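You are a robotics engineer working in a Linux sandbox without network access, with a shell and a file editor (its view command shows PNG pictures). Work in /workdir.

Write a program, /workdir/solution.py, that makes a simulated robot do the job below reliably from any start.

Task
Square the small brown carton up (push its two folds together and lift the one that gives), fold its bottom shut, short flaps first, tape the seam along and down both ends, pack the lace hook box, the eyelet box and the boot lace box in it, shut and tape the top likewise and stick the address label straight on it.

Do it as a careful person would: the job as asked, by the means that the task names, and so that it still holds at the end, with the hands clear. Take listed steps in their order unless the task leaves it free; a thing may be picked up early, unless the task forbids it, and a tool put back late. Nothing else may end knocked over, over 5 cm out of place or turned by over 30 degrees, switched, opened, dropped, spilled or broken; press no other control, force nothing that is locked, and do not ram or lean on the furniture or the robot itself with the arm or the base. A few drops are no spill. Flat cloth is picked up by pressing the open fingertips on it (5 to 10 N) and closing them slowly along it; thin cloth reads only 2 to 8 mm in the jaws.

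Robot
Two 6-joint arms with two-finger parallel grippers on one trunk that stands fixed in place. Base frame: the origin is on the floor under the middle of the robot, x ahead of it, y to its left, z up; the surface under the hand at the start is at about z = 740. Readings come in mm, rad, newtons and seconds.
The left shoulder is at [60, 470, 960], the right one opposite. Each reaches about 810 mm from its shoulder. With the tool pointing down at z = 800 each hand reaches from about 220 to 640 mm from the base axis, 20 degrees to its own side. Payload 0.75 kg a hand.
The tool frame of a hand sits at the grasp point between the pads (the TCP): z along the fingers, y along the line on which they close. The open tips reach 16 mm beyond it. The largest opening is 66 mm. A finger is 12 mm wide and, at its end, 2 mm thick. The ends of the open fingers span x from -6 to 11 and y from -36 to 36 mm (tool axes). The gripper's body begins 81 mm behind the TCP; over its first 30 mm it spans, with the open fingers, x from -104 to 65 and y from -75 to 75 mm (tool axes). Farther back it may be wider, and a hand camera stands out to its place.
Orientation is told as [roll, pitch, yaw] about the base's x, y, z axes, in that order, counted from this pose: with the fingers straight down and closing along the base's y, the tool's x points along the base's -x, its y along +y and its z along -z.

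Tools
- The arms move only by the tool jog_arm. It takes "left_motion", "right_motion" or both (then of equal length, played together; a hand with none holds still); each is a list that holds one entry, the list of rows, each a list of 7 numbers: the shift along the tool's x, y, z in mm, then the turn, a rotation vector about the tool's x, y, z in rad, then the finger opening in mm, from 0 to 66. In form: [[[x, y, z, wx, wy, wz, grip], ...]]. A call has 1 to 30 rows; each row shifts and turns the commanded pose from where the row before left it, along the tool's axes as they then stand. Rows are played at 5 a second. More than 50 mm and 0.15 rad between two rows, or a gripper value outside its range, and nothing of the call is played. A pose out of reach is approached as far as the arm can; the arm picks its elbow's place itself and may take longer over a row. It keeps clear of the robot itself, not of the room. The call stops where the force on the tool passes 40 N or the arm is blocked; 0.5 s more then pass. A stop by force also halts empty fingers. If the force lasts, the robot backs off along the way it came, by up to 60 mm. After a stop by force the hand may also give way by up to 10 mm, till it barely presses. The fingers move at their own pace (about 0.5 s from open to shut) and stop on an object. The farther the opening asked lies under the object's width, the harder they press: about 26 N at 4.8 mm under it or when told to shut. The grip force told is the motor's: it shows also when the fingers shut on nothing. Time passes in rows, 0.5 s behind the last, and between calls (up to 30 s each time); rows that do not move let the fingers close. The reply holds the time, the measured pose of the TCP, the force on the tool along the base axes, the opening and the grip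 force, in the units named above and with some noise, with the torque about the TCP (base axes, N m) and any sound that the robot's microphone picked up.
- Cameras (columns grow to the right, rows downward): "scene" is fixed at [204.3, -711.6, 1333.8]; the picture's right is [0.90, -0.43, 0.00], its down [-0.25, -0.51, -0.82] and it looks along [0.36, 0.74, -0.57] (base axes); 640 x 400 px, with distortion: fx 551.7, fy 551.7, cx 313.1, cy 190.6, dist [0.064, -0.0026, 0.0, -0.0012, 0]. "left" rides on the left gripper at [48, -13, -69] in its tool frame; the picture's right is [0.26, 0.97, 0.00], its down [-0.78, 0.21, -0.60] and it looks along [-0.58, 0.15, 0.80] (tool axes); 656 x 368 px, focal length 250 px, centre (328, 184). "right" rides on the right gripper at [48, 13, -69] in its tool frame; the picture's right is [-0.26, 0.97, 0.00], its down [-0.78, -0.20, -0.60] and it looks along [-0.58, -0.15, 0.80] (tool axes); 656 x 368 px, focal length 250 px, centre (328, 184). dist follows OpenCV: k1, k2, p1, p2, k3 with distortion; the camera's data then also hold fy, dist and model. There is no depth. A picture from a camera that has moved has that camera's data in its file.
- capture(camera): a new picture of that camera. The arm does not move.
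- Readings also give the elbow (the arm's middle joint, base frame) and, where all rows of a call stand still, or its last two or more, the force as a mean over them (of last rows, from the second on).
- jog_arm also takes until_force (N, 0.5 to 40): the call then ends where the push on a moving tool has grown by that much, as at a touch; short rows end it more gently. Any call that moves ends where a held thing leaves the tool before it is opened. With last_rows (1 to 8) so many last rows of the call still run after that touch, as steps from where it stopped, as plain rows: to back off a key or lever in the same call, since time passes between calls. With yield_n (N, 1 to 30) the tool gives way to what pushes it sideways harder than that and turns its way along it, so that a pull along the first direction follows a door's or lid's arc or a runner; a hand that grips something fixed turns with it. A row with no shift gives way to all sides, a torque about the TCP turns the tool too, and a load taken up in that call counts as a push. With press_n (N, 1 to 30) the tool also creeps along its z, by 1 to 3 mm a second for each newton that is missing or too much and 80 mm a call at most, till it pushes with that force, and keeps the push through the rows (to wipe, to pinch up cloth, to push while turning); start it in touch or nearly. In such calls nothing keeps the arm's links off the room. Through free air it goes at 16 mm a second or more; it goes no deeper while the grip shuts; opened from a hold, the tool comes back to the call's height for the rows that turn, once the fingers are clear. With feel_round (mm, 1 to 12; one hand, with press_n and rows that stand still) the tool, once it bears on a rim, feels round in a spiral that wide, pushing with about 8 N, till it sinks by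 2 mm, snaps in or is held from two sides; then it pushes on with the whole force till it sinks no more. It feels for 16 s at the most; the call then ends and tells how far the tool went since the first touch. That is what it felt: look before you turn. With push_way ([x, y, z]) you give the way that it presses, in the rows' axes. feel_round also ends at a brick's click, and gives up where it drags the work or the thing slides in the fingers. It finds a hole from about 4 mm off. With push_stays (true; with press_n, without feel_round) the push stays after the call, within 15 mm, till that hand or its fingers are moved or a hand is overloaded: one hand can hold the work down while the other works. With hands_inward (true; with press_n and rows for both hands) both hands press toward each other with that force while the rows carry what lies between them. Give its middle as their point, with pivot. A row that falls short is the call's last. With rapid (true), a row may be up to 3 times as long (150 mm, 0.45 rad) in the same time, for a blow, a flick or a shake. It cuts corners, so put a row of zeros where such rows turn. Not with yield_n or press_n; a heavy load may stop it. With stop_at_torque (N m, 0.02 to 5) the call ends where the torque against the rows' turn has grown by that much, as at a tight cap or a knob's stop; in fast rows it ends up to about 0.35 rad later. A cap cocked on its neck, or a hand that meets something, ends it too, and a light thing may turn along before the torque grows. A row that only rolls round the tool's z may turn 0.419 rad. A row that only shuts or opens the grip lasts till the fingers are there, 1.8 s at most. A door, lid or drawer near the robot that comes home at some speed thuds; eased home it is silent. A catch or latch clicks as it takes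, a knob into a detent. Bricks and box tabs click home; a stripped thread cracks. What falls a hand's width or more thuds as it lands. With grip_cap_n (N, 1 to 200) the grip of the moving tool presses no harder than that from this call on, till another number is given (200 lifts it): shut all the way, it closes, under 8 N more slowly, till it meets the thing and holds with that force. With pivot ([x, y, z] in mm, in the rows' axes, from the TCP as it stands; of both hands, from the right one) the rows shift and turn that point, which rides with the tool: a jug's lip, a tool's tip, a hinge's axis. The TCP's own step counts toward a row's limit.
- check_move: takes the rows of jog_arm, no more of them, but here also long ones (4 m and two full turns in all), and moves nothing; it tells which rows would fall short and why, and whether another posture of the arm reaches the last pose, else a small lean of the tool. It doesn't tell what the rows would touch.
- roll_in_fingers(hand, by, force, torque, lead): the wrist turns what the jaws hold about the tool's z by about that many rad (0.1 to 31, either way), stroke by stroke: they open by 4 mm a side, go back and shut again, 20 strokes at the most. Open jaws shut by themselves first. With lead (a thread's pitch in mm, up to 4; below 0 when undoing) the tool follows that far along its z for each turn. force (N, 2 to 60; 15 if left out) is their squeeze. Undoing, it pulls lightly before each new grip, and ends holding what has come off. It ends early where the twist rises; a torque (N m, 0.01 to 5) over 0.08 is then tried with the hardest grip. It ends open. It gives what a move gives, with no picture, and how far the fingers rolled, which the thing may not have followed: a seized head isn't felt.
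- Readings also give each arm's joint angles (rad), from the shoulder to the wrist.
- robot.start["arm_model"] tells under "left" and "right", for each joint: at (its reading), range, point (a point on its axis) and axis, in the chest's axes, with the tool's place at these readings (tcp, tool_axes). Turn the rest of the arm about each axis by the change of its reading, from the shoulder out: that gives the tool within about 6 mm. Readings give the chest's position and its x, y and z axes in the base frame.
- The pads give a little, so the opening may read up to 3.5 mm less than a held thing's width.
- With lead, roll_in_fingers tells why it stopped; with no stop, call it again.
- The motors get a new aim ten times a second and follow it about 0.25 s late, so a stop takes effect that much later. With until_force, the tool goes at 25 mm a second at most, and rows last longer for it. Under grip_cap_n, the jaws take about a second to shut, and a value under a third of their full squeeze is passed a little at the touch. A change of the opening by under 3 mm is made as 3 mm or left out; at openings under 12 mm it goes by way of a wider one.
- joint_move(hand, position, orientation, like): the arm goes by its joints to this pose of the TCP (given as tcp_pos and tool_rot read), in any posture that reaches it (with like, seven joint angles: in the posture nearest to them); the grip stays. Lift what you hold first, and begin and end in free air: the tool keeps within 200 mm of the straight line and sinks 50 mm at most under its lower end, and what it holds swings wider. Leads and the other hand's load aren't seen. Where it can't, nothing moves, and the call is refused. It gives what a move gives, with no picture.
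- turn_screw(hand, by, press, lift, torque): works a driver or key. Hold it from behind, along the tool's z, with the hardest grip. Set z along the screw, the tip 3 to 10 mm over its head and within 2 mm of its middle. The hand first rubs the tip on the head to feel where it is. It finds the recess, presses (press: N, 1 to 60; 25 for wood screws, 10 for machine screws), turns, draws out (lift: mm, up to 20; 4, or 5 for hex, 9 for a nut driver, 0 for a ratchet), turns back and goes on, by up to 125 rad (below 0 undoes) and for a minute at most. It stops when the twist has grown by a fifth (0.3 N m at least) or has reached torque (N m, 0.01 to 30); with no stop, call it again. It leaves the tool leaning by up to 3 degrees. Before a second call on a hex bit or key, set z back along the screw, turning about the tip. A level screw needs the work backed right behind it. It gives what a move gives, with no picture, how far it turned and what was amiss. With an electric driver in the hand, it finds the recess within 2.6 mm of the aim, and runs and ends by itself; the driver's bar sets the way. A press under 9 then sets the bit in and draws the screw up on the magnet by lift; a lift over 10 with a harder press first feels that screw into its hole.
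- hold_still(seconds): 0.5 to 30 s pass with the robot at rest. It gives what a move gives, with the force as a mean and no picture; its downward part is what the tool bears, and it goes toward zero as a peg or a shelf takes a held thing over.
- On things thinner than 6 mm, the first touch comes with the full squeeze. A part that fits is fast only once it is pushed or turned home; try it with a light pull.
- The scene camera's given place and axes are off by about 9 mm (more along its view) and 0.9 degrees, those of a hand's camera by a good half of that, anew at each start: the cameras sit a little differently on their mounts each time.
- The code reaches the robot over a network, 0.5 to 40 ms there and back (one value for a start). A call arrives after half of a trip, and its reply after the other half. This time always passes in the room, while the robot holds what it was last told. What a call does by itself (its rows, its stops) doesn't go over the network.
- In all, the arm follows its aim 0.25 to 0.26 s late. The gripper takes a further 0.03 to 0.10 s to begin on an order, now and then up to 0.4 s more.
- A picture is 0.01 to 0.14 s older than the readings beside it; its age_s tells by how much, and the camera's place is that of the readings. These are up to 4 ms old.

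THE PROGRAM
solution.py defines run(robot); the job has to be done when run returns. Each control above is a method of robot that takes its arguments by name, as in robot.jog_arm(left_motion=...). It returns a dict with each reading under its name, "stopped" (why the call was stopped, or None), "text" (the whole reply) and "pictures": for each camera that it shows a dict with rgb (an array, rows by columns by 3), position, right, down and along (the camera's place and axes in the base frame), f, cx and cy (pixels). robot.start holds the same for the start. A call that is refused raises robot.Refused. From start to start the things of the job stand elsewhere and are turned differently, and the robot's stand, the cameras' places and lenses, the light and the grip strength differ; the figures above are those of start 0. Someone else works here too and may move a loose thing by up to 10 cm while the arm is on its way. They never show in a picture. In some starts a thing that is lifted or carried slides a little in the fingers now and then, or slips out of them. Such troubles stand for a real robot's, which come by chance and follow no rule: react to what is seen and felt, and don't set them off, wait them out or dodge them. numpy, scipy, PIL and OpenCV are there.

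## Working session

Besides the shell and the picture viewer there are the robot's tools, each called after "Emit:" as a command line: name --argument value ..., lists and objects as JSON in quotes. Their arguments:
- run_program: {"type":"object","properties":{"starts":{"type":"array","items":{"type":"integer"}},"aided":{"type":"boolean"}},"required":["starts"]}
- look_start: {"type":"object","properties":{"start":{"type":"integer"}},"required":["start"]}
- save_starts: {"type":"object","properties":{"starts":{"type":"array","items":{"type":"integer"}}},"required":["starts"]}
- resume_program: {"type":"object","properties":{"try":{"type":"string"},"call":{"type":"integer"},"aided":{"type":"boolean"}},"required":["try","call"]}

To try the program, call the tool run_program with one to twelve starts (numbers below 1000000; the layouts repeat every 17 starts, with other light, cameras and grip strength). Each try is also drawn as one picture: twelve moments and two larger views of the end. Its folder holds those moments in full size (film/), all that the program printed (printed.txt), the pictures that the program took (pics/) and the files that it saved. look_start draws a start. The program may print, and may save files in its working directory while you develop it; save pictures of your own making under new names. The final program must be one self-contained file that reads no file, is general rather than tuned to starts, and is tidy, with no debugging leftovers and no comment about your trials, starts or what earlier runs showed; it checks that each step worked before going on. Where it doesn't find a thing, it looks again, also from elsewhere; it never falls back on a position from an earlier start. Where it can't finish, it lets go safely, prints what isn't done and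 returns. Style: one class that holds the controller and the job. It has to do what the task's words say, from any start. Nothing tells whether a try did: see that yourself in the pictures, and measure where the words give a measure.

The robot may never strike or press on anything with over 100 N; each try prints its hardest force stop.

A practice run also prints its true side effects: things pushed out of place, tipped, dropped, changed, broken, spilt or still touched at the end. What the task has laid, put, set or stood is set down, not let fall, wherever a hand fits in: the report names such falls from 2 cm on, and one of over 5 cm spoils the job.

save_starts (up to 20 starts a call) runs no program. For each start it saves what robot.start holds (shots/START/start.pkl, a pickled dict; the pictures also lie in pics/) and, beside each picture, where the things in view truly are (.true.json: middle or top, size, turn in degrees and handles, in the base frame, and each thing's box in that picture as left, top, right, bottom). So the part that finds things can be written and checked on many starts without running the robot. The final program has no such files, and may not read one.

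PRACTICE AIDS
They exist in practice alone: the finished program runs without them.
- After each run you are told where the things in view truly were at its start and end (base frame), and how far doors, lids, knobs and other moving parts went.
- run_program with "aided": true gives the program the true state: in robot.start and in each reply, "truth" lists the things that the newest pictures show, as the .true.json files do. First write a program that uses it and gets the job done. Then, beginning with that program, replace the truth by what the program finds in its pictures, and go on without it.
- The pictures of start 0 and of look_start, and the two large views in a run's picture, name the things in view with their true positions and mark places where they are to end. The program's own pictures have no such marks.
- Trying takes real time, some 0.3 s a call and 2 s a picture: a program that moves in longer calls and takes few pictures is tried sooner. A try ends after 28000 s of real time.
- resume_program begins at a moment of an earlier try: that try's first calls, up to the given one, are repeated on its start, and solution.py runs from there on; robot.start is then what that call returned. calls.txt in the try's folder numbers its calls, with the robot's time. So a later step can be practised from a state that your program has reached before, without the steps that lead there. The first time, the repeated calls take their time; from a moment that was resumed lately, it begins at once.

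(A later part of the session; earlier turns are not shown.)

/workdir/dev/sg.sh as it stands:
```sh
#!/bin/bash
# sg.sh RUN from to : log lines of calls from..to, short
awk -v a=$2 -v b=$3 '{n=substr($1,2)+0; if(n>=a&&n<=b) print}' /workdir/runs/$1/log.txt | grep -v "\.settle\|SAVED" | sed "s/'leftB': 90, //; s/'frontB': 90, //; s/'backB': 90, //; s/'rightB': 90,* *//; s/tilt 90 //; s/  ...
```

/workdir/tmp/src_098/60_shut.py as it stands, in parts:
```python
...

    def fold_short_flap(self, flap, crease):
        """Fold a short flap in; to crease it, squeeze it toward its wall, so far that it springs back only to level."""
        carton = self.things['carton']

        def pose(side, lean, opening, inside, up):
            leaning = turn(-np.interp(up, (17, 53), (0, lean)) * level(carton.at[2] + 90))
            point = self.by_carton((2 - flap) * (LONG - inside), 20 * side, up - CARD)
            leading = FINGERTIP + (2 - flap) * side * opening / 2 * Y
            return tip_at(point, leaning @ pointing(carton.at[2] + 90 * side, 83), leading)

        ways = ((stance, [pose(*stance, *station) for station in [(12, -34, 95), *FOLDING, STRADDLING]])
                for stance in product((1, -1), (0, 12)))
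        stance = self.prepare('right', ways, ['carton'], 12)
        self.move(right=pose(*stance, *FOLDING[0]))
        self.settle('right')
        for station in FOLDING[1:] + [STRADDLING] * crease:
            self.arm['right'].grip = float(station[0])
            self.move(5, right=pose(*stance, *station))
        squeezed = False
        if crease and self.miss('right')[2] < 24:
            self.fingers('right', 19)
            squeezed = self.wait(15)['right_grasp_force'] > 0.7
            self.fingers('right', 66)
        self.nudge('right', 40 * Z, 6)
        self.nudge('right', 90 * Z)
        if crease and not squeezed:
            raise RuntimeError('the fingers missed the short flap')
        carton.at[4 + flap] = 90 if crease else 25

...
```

```bash
cd /workdir && W=230 dev/sg.sh 098_start187 613 722 | grep -v "set_down\|return_gun\|fetch_gun\|choose"| sed 's/L tip/L/; s/R tip/R/; s/fold_short_flap/fsf/' | cut -c1-215 | head -70; echo; W=230 dev/sg.sh 098_start187 784 830 | grep -v "set_down\|return_gun\|fetch_gun\|fingers" | cut -c1-200 | head -14
```

```text
[613 1254s] ===== crease2
[615 1258s] .fsf:1423 R[430.2 -60.9 890.7] m[0.5 2.7 -2.3] F[6 3 5] 
[619 1262s] .fsf:1427 R[410 -90.4 899.4] m[0.6 -0.1 3.4] F[16 17 0] TRUE [363.2 -188.5 792 ] 53.0 W 87.3 {rightT: 8}
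[620 1264s] .fsf:1427 R[402.5 -101.2 898.3] m[1.9 0.6 9.3] F[14 15 3] TRUE [355.2 -198.5 792 ] 53.0 W 87.3 {rightT: 15}
[621 1265s] .fsf:1427 R[397 -107.7 888.4] m[1.5 0.8 13.4] F[11 13 6] TRUE [350.2 -205.5 792 ] 53.0 W 87.3 {rightT: 24}
[622 1266s] .fsf:1427 R[395.1 -109.1 869 ] m[1.1 1.4 12 ] F[4 5 12] TRUE [346.2 -211.5 792 ] 53.0 W 87.3 {rightT: 39}
[623 1268s] .fsf:1433 R[393.3 -112.8 901.1] m[-0.7 -2.2 4.1] F[-1 1 -7] TRUE [340.2 -219.5 792 ] 53.0 W 87.3 {rightT: 16}
[624 1270s] .fsf:1434 R[394.2 -113.8 989.8] m[0.2 -3.2 2.8] F[-1 -1 -6] 
[628 1278s] measure carton [98, 99] from [361.4 -186.2 52.7 93.2 2.8 25 0.6 6.3] to [336.7 -219.1 52.6 90.9 2.9 21.6 1 2.1] sup 0.95 sh 0.77 TRUE [340.2 -219.5 792 ] 53.0 W 87.3 {rightT: 16}
[631 1288s] .fsf:1423 R[234.6 -317 893.8] m[-0.9 1.4 0.8] F[1 1 6] 
[633 1290s] .fsf:1427 R[255.5 -292.6 893.9] m[-0.5 -0.8 -2.1] F[-8 -8 -2] w20.2 g0.1 TRUE [344.2 -213.5 792 ] 53.0 W 87.3 {leftT: 8, rightT: 16}
[634 1292s] .fsf:1427 R[264.5 -280.6 888.7] m[-0.2 -0.3 -0.3] F[-8 -9 5] TRUE [348.5 -209.5 792 ] 52.0 W 87.3 {leftT: 21, rightT: 16}
[635 1293s] .fsf:1427 R[270.3 -273 876.6] m[0.4 0.5 1.6] F[-7 -8 5] TRUE [354.5 -201.5 792 ] 52.0 W 87.3 {leftT: 34, rightT: 16}
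[636 1294s] .fsf:1427 R[273.4 -268.9 859.2] m[2 2.6 2.2] F[2 2 12] TRUE [360.5 -194.5 792 ] 52.0 W 87.3 {leftT: 56, rightT: 16}
[637 1296s] .fsf:1433 R[272.4 -271.8 895.2] m[1 -0.2 -1.8] F[0 -1 -8] TRUE [363.5 -189.5 792 ] 52.0 W 87.3 {leftT: 25, rightT: 16}
[638 1298s] .fsf:1434 R[272.7 -272.2 983.8] m[1.3 -0.7 -3.2] F[1 -0 -7] 
[642 1305s] measure carton [100, 101] from [336.7 -219.1 52.6 90.9 2.9 21.6 1 25 ] to [344.7 -198.4 56.2 99.4 -0.2 13.4 20.3 15.4] sup 0.57 sh 0.95 TRUE [363.5 -189.5 792 ] 52.0 W 87.3 {leftT: 25, rightT: 16}
[645 1316s] .fsf:1423 R[401.9 -72 893.8] m[-2.4 1.8 0.8] F[2 3 5] 
[649 1320s] .fsf:1427 R[387.3 -100.2 898.7] m[1.6 1.4 2.7] F[12 15 0] w20.2 g0.1 TRUE [363.5 -189.5 792 ] 52.0 W 87.3 {leftT: 25, rightT: 24}
[650 1322s] .fsf:1427 R[379.4 -111.4 894.7] m[1.8 2.3 5.7] F[12 14 1] TRUE [359.2 -196.5 792 ] 53.0 W 87.3 {leftT: 25, rightT: 35}
[651 1323s] .fsf:1427 R[374.6 -118.3 883.8] m[1.7 2.5 8.8] F[10 12 4] TRUE [356.2 -202.5 792 ] 53.0 W 87.3 {leftT: 25, rightT: 47}
[652 1324s] .fsf:1427 R[372.5 -121.2 862.2] m[1 1.6 5.2] F[2 2 8] TRUE [353.2 -207.5 792 ] 53.0 W 87.3 {leftT: 25, rightT: 67}
[653 1327s] .fsf:1427 R[372.7 -121.5 814.5] m[1.7 2.2 5.5] F[3 4 8] TRUE [353.2 -207.5 792 ] 53.0 W 87.3 {leftT: 25, rightT: 117}
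[654 1329s] .fingers:513 R[372.8 -121.5 813 ] m[1.8 2.2 4 ] F[3 4 8] w20.5 g5.4 TRUE [348.9 -213.5 792 ] 54.0 W 87.3 {leftT: 25, rightT: 146}
[655 1345s] .wait 65.9 20.2 5.1 TRUE [348.9 -214.5 792 ] 54.0 W 87.3 {leftT: 25, rightT: 146}
[656 1347s] .fingers:513 R[372.1 -122.3 811.8] m[1.2 1.4 2.8] F[1 2 4] TRUE [348.9 -214.5 792 ] 54.0 W 87.3 {leftT: 25, rightT: 124}
[657 1349s] .fsf:1433 R[371.5 -124 850.7] m[0.5 -0.3 1.7] F[-1 -1 -8] TRUE [348.9 -214.5 792 ] 54.0 W 87.3 {leftT: 25, rightT: 89}
[658 1350s] .fsf:1434 R[372.4 -124.6 941.4] m[1.5 -0.9 2.4] F[1 -2 -6] 
[662 1358s] measure carton [102, 103] from [344.7 -198.4 56.2 99.4 -0.2 90 20.3 15.4] to [337.4 -216.9 53.4 93 -1.2 90 4.6 20.3] sup 0.85 sh 0.90 TRUE [348.9 -214.5 792 ] 54.0 W 87.3 {leftT: 25, rightT: 89}
[665 1368s] .fsf:1423 R[235 -316.7 893 ] m[-2.4 1.6 0 ] F[-0 2 5] 
[668 1372s] .fsf:1427 R[257.3 -290.7 897.6] m[-0 0.7 1.6] F[-6 -7 -2] 
[669 1373s] .fsf:1427 R[266.5 -279.1 890.3] m[0.5 0.6 1.3] F[-6 -7 0] TRUE [348.9 -214.5 792 ] 54.0 W 87.3 {leftT: 27, rightT: 89}
[670 1374s] .fsf:1427 R[272.6 -271.6 878 ] m[1.5 1.3 3 ] F[-7 -8 3] TRUE [348.9 -213.5 792 ] 54.0 W 87.3 {leftT: 48, rightT: 89}
[671 1376s] .fsf:1427 R[275.3 -268.3 860.6] m[2.8 2.6 3.6] F[3 1 10] TRUE [352.9 -209.5 792 ] 54.0 W 87.3 {leftT: 66, rightT: 89}
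[672 1378s] .fsf:1427 R[274.1 -268.1 811.2] m[1 2 2.2] F[2 2 10] TRUE [352.9 -209.5 792 ] 54.0 W 87.3 {leftT: 122, rightT: 89}
[673 1381s] .fingers:513 R[273.4 -268.7 810.4] m[0.2 1.4 1.4] F[4 2 12] w23.7 g28.5 TRUE [353.5 -210.5 792 ] 52.0 W 87.3 {leftT: 143, rightT: 89}
[674 1396s] .wait 65.9 23.4 27.3 TRUE [353.5 -210.5 792 ] 52.0 W 87.3 {leftT: 143, rightT: 89}
[675 1399s] .fingers:513 R[273.6 -268.2 810.6] m[0.5 1.9 1.6] F[3 2 2] TRUE [353.5 -210.5 792 ] 52.0 W 87.3 {leftT: 124, rightT: 89}
[676 1401s] .fsf:1433 R[273.9 -269.5 850.3] m[0.8 0.6 1.3] F[1 -1 -8] TRUE [353.5 -210.5 792 ] 52.0 W 87.3 {leftT: 86, rightT: 89}
[677 1402s] .fsf:1434 R[274.5 -269.2 939.6] m[1.3 0.9 0.6] F[1 -1 -7] 
[684 1418s] measure carton [104, 105, 106] from [337.4 -216.9 53.4 93 -1.2 90 4.6 90 ] to [348.7 -212.5 52.1 92.4 3 90 0.9 90 ] sup 0.86 sh 0.94 TRUE [353.5 -210.5 792 ] 52.0 W 87.3 {leftT: 86, rightT: 89}
[685 1420s] ===== tape2
[689 1425s] measure tape gun [107, 108] from [482.3 -464 16.9 769 ] to [489.6 -469.6 11.9 769 ] sup 0.88 sh 0.95 TRUE [496.0, -469.0, 769.0] 11.0 tilt 0
[690 1429s] WHY [joint1@8/9]
[692 1436s] .face_flaps:1386 L[263.4 -183.9 894.5] m[3.6 -1.3 3 ] F[-3 18 3] R[425.1 -254.7 899.5] m[-1.7 2.2 -1 ] F[4 0 4] 
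[696 1440s] .shut_long_flaps:1457 L[282 -211 889.7] m[-11.6 -2.1 5.1] F[-10 26 4] R[396.8 -235.8 893.5] m[6 -6.9 3.8] F[18 1 -0] TRUE [354.3 -210.8 792 ] 52.0 W 87.6 {leftT: 87, frontT: 24, backT: 24, rightT: 89}
[697 1443s] .shut_long_flaps:1463 L[278.2 -202.1 889.2] m[-5.5 -1 -0.9] F[2 -27 -3] R[380.3 -220.1 874.1] m[3.6 -2.2 9.1] F[12 2 5] TRUE [354.3 -210.8 792 ] 52.0 W 87.6 {leftT: 87, frontT: 15, backT: 54, rightT: 89}
[698 1445s] .shut_long_flaps:1463 L[276.5 -198 889.7] m[-3.6 0.4 -1.4] F[3 -23 -4] R[374 -214.2 845.5] m[-0.4 1.9 3.2] F[0 1 14] TRUE [354.3 -210.8 792 ] 52.0 W 87.6 {leftT: 90, frontT: 11, backT: 90, rightT: 90}
[699 1449s] .shut_long_flaps:1463 L[305.4 -229 860 ] m[-6.7 -5.8 15.2] F[-3 -3 8] R[374.3 -214.2 845.3] m[-0.1 1.9 3 ] F[0 1 16] TRUE [354.3 -210.8 792 ] 52.0 W 87.6 {leftT: 90, frontT: 77, backT: 90, rightT: 90}
[700 1450s] .shut_long_flaps:1465 L[310.8 -243 857.6] m[-0.3 -0.6 10 ] F[2 -10 -2] R[374.3 -214.1 845.3] m[-0.1 1.9 3 ] F[-1 -0 16] TRUE [354.3 -210.8 792 ] 52.0 W 87.6 {leftT: 90, frontT: 83, backT: 90, rightT: 90}
[701 1452s] .shut_long_flaps:1466 L[317.5 -259.2 859 ] m[-2.2 -2 11.4] F[-8 23 6] R[374.2 -214.2 845.2] m[-0.1 1.8 3 ] F[-0 0 16] TRUE [354.3 -210.8 792 ] 52.0 W 87.6 {leftT: 90, frontT: 80, backT: 90, rightT: 90}
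[702 1453s] .shut_long_flaps:1467 L[319 -255.9 849 ] m[-0.7 1.4 1.4] F[4 -17 16] R[374.2 -214.3 845.1] m[-0.1 1.8 2.9] F[1 1 15] TRUE [354.3 -210.8 792 ] 52.0 W 87.6 {leftT: 90, frontT: 90, backT: 90, rightT: 90}
[706 1459s] measure carton [109, 110] from [348.7 -212.5 52.1 92.4 90 90 90 90 ] to [346.1 -217.1 53.1 91.9 90 90 90 90 ] sup 0.96 sh 0.99 TRUE [354.3 -210.8 792 ] 52.0 W 87.6 {leftT: 90, frontT: 90, backT: 90, righ
[708 1465s] measure tape gun [111] from [489.6 -469.6 11.9 769 ] to [484.7 -471.6 10.2 769 ] sup 0.64 sh 0.90 TRUE [496.0, -469.0, 769.0] 11.0 tilt 0
[717 1475s] .fingers:513 L[319.9 -254.7 849 ] m[0.2 2.5 1.4] F[-2 8 17] R[437.3 -497.3 756 ] m[1.2 0.8 2.2] F[-4 1 -1] w21.8 g32.5 
[722 1495s] .start_tape:1629 L[320 -254.8 848.9] m[0.3 2.4 1.3] F[-0 1 17] R[423.7 -115.3 804.6] m[-1.3 1.5 2.6] F[-15 -11 -9] w21.8 g32.7 ROLLER[116.8 14.1 -42 ] turned[1.2 2.2 -1.3] axle[0.8 -2.2] 

[784 1612s] WHY [joint1@8/9]
[784 1612s] choose left None room -inf 0.0 0.0s
[784 1612s] TROUBLE tape2 there is no room for the left hand @shut_and_tape>shut_long_flaps>face_flaps>prepare
[803 1652s] measure carton [121, 122, 123] from [343.2 -219.6 51.8 91.5 90 90 90 90 ] to [343.8 -218.8 51.7 91.5 90 90 90 90 ] sup 0.94 sh 0.98 TRUE [349.3 -217.8 792 ] 52.0 W 87.6 {leftT: 90, frontT:
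[803 1652s] choose right (58, 0) room 18 [25 -34 152 -155 -35 135] 0.0s
[806 1662s] .push_back:1345 R tip[262.6 -319.9 783.5] m[-1 0.5 -0 ] F[2 -0 4] 
[807 1665s] .push_back:1347 R tip[304.9 -271.7 781.5] m[-0.8 -2.3 -2 ] F[-8 -7 3] TRUE [374.6 -183.8 792 ] 51.0 W 87.6 {leftT: 90, frontT: 90, backT: 90, rightT: 90}
[808 1666s] .push_back:1349 R tip[291.9 -286.9 782.6] m[-0.5 -0 -0.9] F[7 4 -5] 
[816 1686s] measure carton [124, 125, 126] from [369.7 -184.3 53 91.5 90 90 90 90 ] to [369.2 -184.6 50.5 91.8 90 90 90 90 ] sup 0.94 sh 0.98 TRUE [374.6 -183.8 792 ] 51.0 W 87.6 {leftT: 90, frontT: 9
[816 1686s] ===== tape2
[823 1703s] measure carton [127, 128, 129] from [369.2 -184.6 50.5 91.8 90 90 90 90 ] to [367.8 -185.6 51.4 90.4 90 90 90 90 ] sup 0.78 sh 0.97 TRUE [374.6 -183.8 792 ] 51.0 W 87.6 {leftT: 90, frontT:
[827 1709s] measure tape gun [130, 131] from [494.1 -470.7 10.4 769 ] to [494.1 -470.9 10.6 769 ] sup 0.78 sh 0.93 TRUE [501.0, -470.0, 769.0] 10.0 tilt 0
[827 1709s] choose right ((58, 66), 0) room 39 [18 33 67 26 98 -124] 0.0s
[829 1716s] choose left ((38, 36), 0) room 40 [82 37 72 -54 42 75] 0.0s
```

```bash
cd /workdir && wc -l src/*.py && cat src/10_head.py
```

```text
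   340 src/10_head.py
   364 src/20_motion.py
   213 src/30_vision.py
   145 src/40_survey.py
   289 src/50_square.py
   438 src/60_shut.py
   226 src/70_pack.py
    61 src/80_job.py
     4 src/90_run.py
  2080 total
"""Square up, shut, tape, fill and label the small brown carton.

Lengths are in mm and forces in N. Joint angles are in rad, all other angles in degrees. A pose is a tuple
(position, axes) or (position, axes, force that the tool is to exert), in the base frame.
"""
from contextlib import contextmanager, suppress
from functools import partial
from itertools import product
from types import SimpleNamespace as Record

import cv2
import numpy as np
from scipy.ndimage import map_coordinates
from scipy.optimize import least_squares
from scipy.spatial.transform import Rotation

X, Y, Z = np.eye(3)
UPRIGHT = np.c_[X, Z, -Y]
TABLE = 740.0

# The arms: shoulder, upper arm, forearm and hand, with six joints each.
SIDE = {'left': -1, 'right': 1}
UPPER_ARM, ELBOW_OFFSET, FOREARM, HAND = np.hypot(300, 60), np.arctan2(60, 300), 300.0, 200.0
JOINT_LOW = np.array([-3.054, -1.815, 0.035, -3.054, -1.8326, -3.054])
JOINT_HIGH = np.array([1.75, 1.2217, 3.1067, 3.054, 2.199, 3.054])
JOINT_STEP = np.array([0.08, 0.08, 0.08, 0.13, 0.13, 0.14])
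STIFFNESS = np.array([280, 240, 350, 55, 120, 14.0])  # N m per rad
FRICTION = np.array([3.3, 9, 8, 4.4, 5, 3.4]) / 1000  # rad by which a moving joint trails
SAG = np.array([0, 2.8, 1.4, 8, 2.5, 0]) / 1000  # rad per N m of the arm's own weight
DOWN = np.diag([-1.0, 1, -1])
FINGERTIP = np.array([3, 0, 17.0])

# Spheres (x, y, z, radius) in tool axes that cover a finger and the rest of the hand.
FINGER_SPHERES = np.array([[3, 2, 12, 6], [2, 4, 0, 9], [1, 6, -15, 13], [0, 6, -32, 19], [0, 6, -52, 25]], float)
HAND_SPHERES = np.array([[0, y, -85, 21] for y in (-58, -30, 0, 30, 58)] + [
    [54, 12, -82, 16], [54, -12, -82, 16], [32, 0, -98, 19], [-55, 0, -118, 25], [-92, 8, -119, 29],
    [-92, -8, -119, 29], [-10, 0, -120, 35], [-10, 0, -157, 35]], float)

# Places (middle, half size) that the arms keep out of: table, own base and mast, leaflet and wall.
ROOM = [((400, 0, TABLE - 200), (900, 1500, 200)), ((-40, 0, 650), (200, 900, 192)), ((-200, 0, 1200), (220, 200, 600)),
        ((820, -190, 900), (200, 230, 200)), ((920, 0, 1000), (200, 1500, 600))]

# Colours as (log red/green, log blue/green), counted from those of the green mat.
COLOURS = {'mat': [(0, 0)], 'card': [(0.42, -0.175)], 'white': [(0.21, 0.16)], 'red': [(1.15, 0.03)],
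           'amber': [(0.54, -0.45), (0.66, -0.75)], 'yellow': [(0.44, -1.15), (0.42, -0.75)], 'green': [(-0.32, -0.36)],
           'blue': [(-0.12, 0.58)], 'cloth': [(0.85, -0.3)]}

# The carton's half length, half width and half height between its creases, its flaps and its card.
LONG, SHORT, HIGH, FLAP, CARD = 100.0, 70.0, 50.5, 70.0, 3.5
GOODS = {'lace hook box': ('blue', (80, 50, 35)), 'eyelet box': ('yellow', (70, 50, 32)),
         'boot lace box': ('green', (115, 44, 30))}
# Where the carton is best worked on (x, y, yaw), and how far it may be placed off that.
FOLDING_SPOT, BOTTOM_SPOT, TOP_SPOT, TURNED_YAW = (350, -185, 92), (369, -180, 35), (364, -180, 53), 25
SHIFTS = sorted((np.hypot(x, y) / 12 + abs(yaw) / 4, (x, y, yaw))
                for x, y, yaw in product(range(-120, 121, 10), range(-120, 121, 10), (0, 4, -4, 8, -8)))
RIGHTMOST_SPOT, BOARD_SHIFT = (370, -200, 43), 38
BOARD, LABEL, FEEDER = (140, 250, 9), (114, 76, 0.4), (118, 120, 75)

# Where the goods go in the carton (see by_carton), their lean on the way in, and the grasp's dip and offset.
STOWAGE = {'lace hook box': Record(along=-32, across=17, depth=94.5, lean=10, grasp=(66, 20)),
           'eyelet box': Record(along=33, across=19, depth=94.5, lean=-10, grasp=(66, 18)),
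           'boot lace box': Record(along=0, across=0, depth=60.5, lean=0, grasp=(76, 22))}
PASSING_GRASPS = [(heading, dip, beyond, depth) for dip, beyond, depth in ((70, 0, 2), (55, 0, 2), (45, -15, 4), (36, -22, 6))
                  for heading in (0, 180)]
PASSING_SPOTS = sorted(product(range(260, 440, 20), range(-100, 120, 20), (0, -30, 30, -60, 60)),
                       key=lambda spot: abs(spot[0] - 300) / 8 + abs(spot[1] + 20) + abs(spot[2]) / 2)
LABEL_GRASPS = list(product((40, 30, 48, 0, 15), (20, 28), (90, -90)))

# How each hand folds a flap: which one, how far aside, and choices for its dip (at first, at last) and its roll.
SHORT_PUSHERS = {'right': (3, 0, [(35, 42), (50, 55)], (180, 0)), 'left': (1, 0, [(35, 42)], (0, 180))}
LONG_PUSHERS = {'right': (0, 10, [(45, 55), (58, 66)], (180, 0)), 'left': (2, 28, [(38, 36)], (0,))}

# Where the left hand holds the shut flaps (see holding): astride the seam, and beside it.
ON_SEAM, BY_SEAM = (-52, -2, 0, -25), (0, 55, 0, 0)

# How a short flap is folded: the opening, and the leading fingertip's place inside and above the flap's crease.
FOLDING = [(12, -34, 53), (21, 4, 56), (36, 26, 49), (51, 42, 35), (66, 52, 17)]
STRADDLING = 66, 53, -31

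# Ways to set the hands at the lying carton, in order of liking.
STOPS = [*product((0, 15, -15, 30, -30), (46, 50, 54), (90, -90)), (45, 46, -90), (-45, 46, 90)]
ROLLS = [(90,), (-90,)]
CLAMP_ROLLS = 0, -12, -24, 30, 55
RAISINGS = list(product((0, 20, -20, 35), (12, 20, 27)))

# The tape gun in its own axes: x from handle to nose, z along the axle of the roll.
GUN_ROLL, GUN_ROLLER, GUN_GRIP = np.array([33.5, 7, 0]), np.array([141.5, -50.5, 0]), np.array([-77, -17.5, -3])
GUN_WEIGHT, GUN_DROOP = 4.9, 7.1
GUN_PUSH, GUN_TWIST = 8, 7  # a firm push of the roller on a wall, and how far that twists the gun in the fingers
FAR_STARTS = (78, -45), (75, -45), (72, -45), (69, -36)  # the gun's pitch, and the roller's height from the top
NEAR_PITCHES = 38, 40, 41.5
PRESSINGS = [(0.45, 0), (0.6, 0), (0.75, 0), (0.9, 0), (1.05, 0), (1.2, 0), (1.1, 13), (1.1, -13), (1.1, -30), (1.1, 30),
             (1.5, 0), (1.5, 13), (1.5, -13)]  # how firmly the roller is pressed on, and how far aside of its aim
WALL = LONG + CARD + 12  # from the carton's middle to the roller's axle, with the roller on an end wall


# ---------------------------------------------------------------------------------------------------- geometry

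def unit(v):
    return np.asarray(v, float) / np.linalg.norm(v)


def level(azimuth):
    """The level direction at this angle from x."""
    return np.array([np.cos(np.radians(azimuth)), np.sin(np.radians(azimuth)), 0])


def bearing(v):
    return np.degrees(np.arctan2(v[1], v[0]))


def wrap(angle, period=360):
    return (angle + period / 2) % period - period / 2


def blend(a, b, angle):
    """The direction a, turned by the angle toward b."""
    return a * np.cos(np.radians(angle)) + b * np.sin(np.radians(angle))


def spin(axis, rad):
    """Rotations about base axis 0, 1 or 2, for one angle or an array of them."""
    i, j = (axis + 1) % 3, (axis + 2) % 3
    m = np.zeros(np.shape(rad) + (3, 3))
    m[..., axis, axis] = 1
    m[..., i, i] = m[..., j, j] = np.cos(rad)
    m[..., j, i], m[..., i, j] = np.sin(rad), -np.sin(rad)
    return m


def turn(vector):
    """The rotation with this rotation vector."""
    return Rotation.from_rotvec(np.radians(vector)).as_matrix()


def yawed(angle):
    return spin(2, np.radians(angle))


def rotvec(axes):
    return Rotation.from_matrix(axes).as_rotvec()


def frame(z, x):
    """Tool axes with this z, and with x as near to the given direction as can be."""
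    y = unit(np.cross(z, x))
    return np.c_[np.cross(y, unit(z)), y, unit(z)]


def pointing(azimuth, dip, roll=0):
    """Tool axes that point this way and this far under level; at roll 0 the hand's camera is underneath."""
    return yawed(azimuth) @ spin(1, np.radians(dip - 90)) @ DOWN @ yawed(roll)


def tip_at(point, axes, tip=FINGERTIP):
    """The pose that puts a point of the tool at a point of the room."""
    return point - axes @ tip, axes


def shifted(pose, by):
    return (pose[0] + by, *pose[1:])


def relative(place, pose):
    """A pose, told in the axes of a place."""
    return place[1].T @ (pose[0] - place[0]), place[1].T @ pose[1]


def absolute(place, pose):
    """A pose that is told in the axes of a place, told in the base frame."""
    return place[0] + place[1] @ pose[0], place[1] @ pose[1]


def between(a, b, step=25, twist=7):
    """Poses on the straight way from a to b, without a."""
    w = rotvec(b[1] @ a[1].T)
    n = int(max(np.linalg.norm(b[0] - a[0]) / step, np.degrees(np.linalg.norm(w)) / twist)) + 1
    return divide(a, b, n)


def divide(a, b, n):
    t = np.arange(1, n + 1)[:, None] / n
    return list(zip(a[0] + (b[0] - a[0]) * t, Rotation.from_rotvec(rotvec(b[1] @ a[1].T) * t).as_matrix() @ a[1]))


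# -------------------------------------------------------------------------------------------------- kinematics

def other(hand):
    return 'left' if hand == 'right' else 'right'


def shoulder(hand):
    return np.array([60, -470.0 * SIDE[hand], 960])


def chain(hand, q):
    """Where the links are at joint angles q (one set or many)."""
    s, q = SIDE[hand], np.asarray(q).T
    waist = spin(2, s * q[0])
    fore = waist @ spin(1, q[1] + q[2])
    rolled = fore @ spin(2, s * q[3])
    axes = rolled @ spin(1, q[4]) @ spin(2, s * q[5])
    elbow = shoulder(hand) + UPPER_ARM * (waist @ spin(1, q[1] + ELBOW_OFFSET))[..., 2]
    wrist = elbow + FOREARM * fore[..., 2]
    hinges = [s * waist[..., 2], waist[..., 1], waist[..., 1], s * fore[..., 2], rolled[..., 1], s * axes[..., 2]]
    return Record(tcp=wrist + HAND * axes[..., 2], axes=axes, elbow=elbow, wrist=wrist, hinges=np.array(hinges))


def forward(hand, q):
    links = chain(hand, q)
    return links.tcp, links.axes


def jacobian(hand, q, point=None):
    """How each joint shifts a point that rides on the tool, and turns the tool."""
    links = chain(hand, q)
    pivots = np.array([shoulder(hand)] * 2 + [links.elbow] + [links.wrist] * 3)
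    return np.c_[np.cross(links.hinges, (links.tcp if point is None else point) - pivots), links.hinges].T


def inverse(hand, poses, bend):
    """Joint angles along the poses, with the wrist bent to this side (1 or -1); NaN where they are too far."""
    s, axes = SIDE[hand], np.array([pose[1] for pose in poses])
    d = np.array([pose[0] for pose in poses]) - HAND * axes[..., 2] - shoulder(hand)
    cosine = ((d ** 2).sum(1) - UPPER_ARM ** 2 - FOREARM ** 2) / (2 * UPPER_ARM * FOREARM)
    elbow = np.arccos(np.where(np.abs(cosine) <= 1, cosine, np.nan))
    waist = np.arctan2(d[:, 1], d[:, 0])
    upper = (np.arctan2(np.hypot(d[:, 0], d[:, 1]), d[:, 2])
             - np.arctan2(FOREARM * np.sin(elbow), UPPER_ARM + FOREARM * np.cos(elbow)))
    m = (spin(2, waist) @ spin(1, upper + elbow)).transpose(0, 2, 1) @ axes
    first = np.unwrap(np.arctan2(bend * m[:, 1, 2], bend * m[:, 0, 2]))
    last = np.unwrap(np.arctan2(bend * m[:, 2, 1], -bend * m[:, 2, 0]))
    return np.c_[s * waist, upper - ELBOW_OFFSET, elbow + ELBOW_OFFSET, s * first,
                 bend * np.arccos(np.clip(m[:, 2, 2], -1, 1)), s * last]


def row_count(a, b):
    """How many rows it takes from joint angles a to b."""
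    return np.abs((b - a) / JOINT_STEP).max(-1)


def joint_line(a, b):
    """Small joint steps from a to b; the rolling joints rest while the wrist is so straight that poses can't steer them."""
    fine = np.linspace(a, b, 60)
    share = np.cumsum(np.clip(np.abs(fine[:, 4]) / 0.15 - 1.5, 1e-6, 1))
    fine[:, 3::2] = a[3::2] + np.outer((share - share[0]) / np.ptp(share), (b - a)[3::2])
    done = np.r_[0, row_count(fine[:-1], fine[1:]).cumsum()]
    marks = np.linspace(0, done[-1], int(done[-1]) + 2)[1:]
    return np.stack([np.interp(marks, done, angles) for angles in fine.T], 1)


def give(hand, q, sense, loads):
    """How far beyond q to aim the soft joints, for friction in this sense, weight, and loads (point, force)."""
    links = chain(hand, q)

    def torque(point, force):
        return jacobian(hand, q, point)[:3].T @ force / 1000

    weight = torque(links.wrist + links.axes @ [-15, 0, 90], 9 * Z)
    weight[:3] += torque((links.elbow + links.wrist) / 2, 9 * Z)[:3]
    weight[:2] += torque((links.elbow + shoulder(hand)) / 2, 8 * Z)[:2]
    friction = FRICTION + [0, 0.0013 * abs(weight[1]), 0, 0, 0, 0]
    load = sum(torque(links.tcp + links.axes @ point, force) for point, force in loads)
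    return sense * friction + weight * SAG + load / STIFFNESS


# ------------------------------------------------------------------------- shapes: lists of convex sets of points

CORNERS = np.array(list(product((0, 1), repeat=3)), float)


def brick(low, high):
    return low + CORNERS * np.subtract(high, low)


def block(size, shift=0):
    """A box that stands on the origin, or this far along x from it."""
    return brick((shift - size[0] / 2, -size[1] / 2, 0), (shift + size[0] / 2, size[1] / 2, size[2]))


def drum(middle, radius, low, high):
    return np.array([middle + radius * level(a) + Z * z for a in range(0, 360, 15) for z in (low, high)])


def placed(parts, origin, axes):
    return [origin + part @ axes.T for part in parts]


def dots(parts):
    """Points spread over the edges and faces of the parts."""
    points = np.vstack([(part[:, None] * t + part * (1 - t)).reshape(-1, 3) for part in parts for t in (0.25, 0.5)])
    return points[np.unique(np.round(points / 12) @ [1e6, 1e3, 1], return_index=True)[1]]


def gaps(points, boxes):
    """The distance from each box (middles, half sizes, axes) to each point; below 0 for a point inside it."""
    middles, halves, axes = boxes
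    beyond = np.abs(points[..., None, :, :] @ axes - middles[:, None] @ axes) - halves[:, None]
    return np.linalg.norm(np.maximum(beyond, 0), axis=-1) + np.minimum(beyond.max(-1), 0)


def tube(skew, upper, lower):
    """The carton about its middle, long sides along x; flaps are listed from the -y side, anticlockwise."""
    corners = [X * LONG * a + level(skew) * SHORT * b for a, b in ((-1, -1), (1, -1), (1, 1), (-1, 1), (-1, -1))]
    parts = []
    for i, (a, b) in enumerate(zip(corners, corners[1:])):
        along, high = unit(b - a), HIGH - CARD * (i % 2)
        out = np.cross(along, Z)
        parts.append(a - Z * high + CORNERS @ [b - a, out * CARD, Z * 2 * high])
        for up, angle in ((Z, min(upper[i], 90)), (-Z, lower[i])):
            edges = [b - a - 3 * along, blend(up, -out, angle) * FLAP, blend(out, up, angle) * CARD]
            parts.append(a + 1.5 * along + up * high + CORNERS @ edges)
    return parts


def lying_carton(at):
    """at: x, y and yaw of the wall on the table, and the angle to which the carton is open."""
    angle = np.clip(at[3], 0, 135)
    middle = np.r_[at[:2], TABLE + CARD] + blend(level(at[2]), Z, angle) * SHORT
    return placed(tube(angle, [0] * 4, [0] * 4), middle, yawed(at[2]) @ UPRIGHT)


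def upturned_carton(at):
    """at: x, y, yaw, the angle of the corners, and the angles of the four flaps on top; it stands on the others."""
    return placed(tube(at[3], at[4:8], [0] * 4), np.r_[at[:2], TABLE + FLAP + HIGH], yawed(at[2]))


def upright_carton(at):
    return placed(tube(at[3], at[4:8], [90] * 4), np.r_[at[:2], TABLE + CARD + HIGH - 1], yawed(at[2]))


def resting(parts):
    """The shape of a rigid thing that stands level; at: x, y, yaw, z."""
    return lambda at: placed(parts, np.r_[at[:2], at[3]], yawed(at[2]))


GUN_GRASP = GUN_GRIP, pointing(0, 35 - GUN_DROOP)
GUN_BODY = [brick((-153.5, -27.5, -16), (-26, -10, 14)), drum(GUN_ROLL, 52.5, -24, 24),
            brick((-40, -63, -29), (153, 0, 27))]
GUN_OUTLINE = [np.vstack([GUN_BODY[1], drum(GUN_ROLLER, 12, -24, 24)]), brick((-40, -45, -29), (141, 0, -26))]
```

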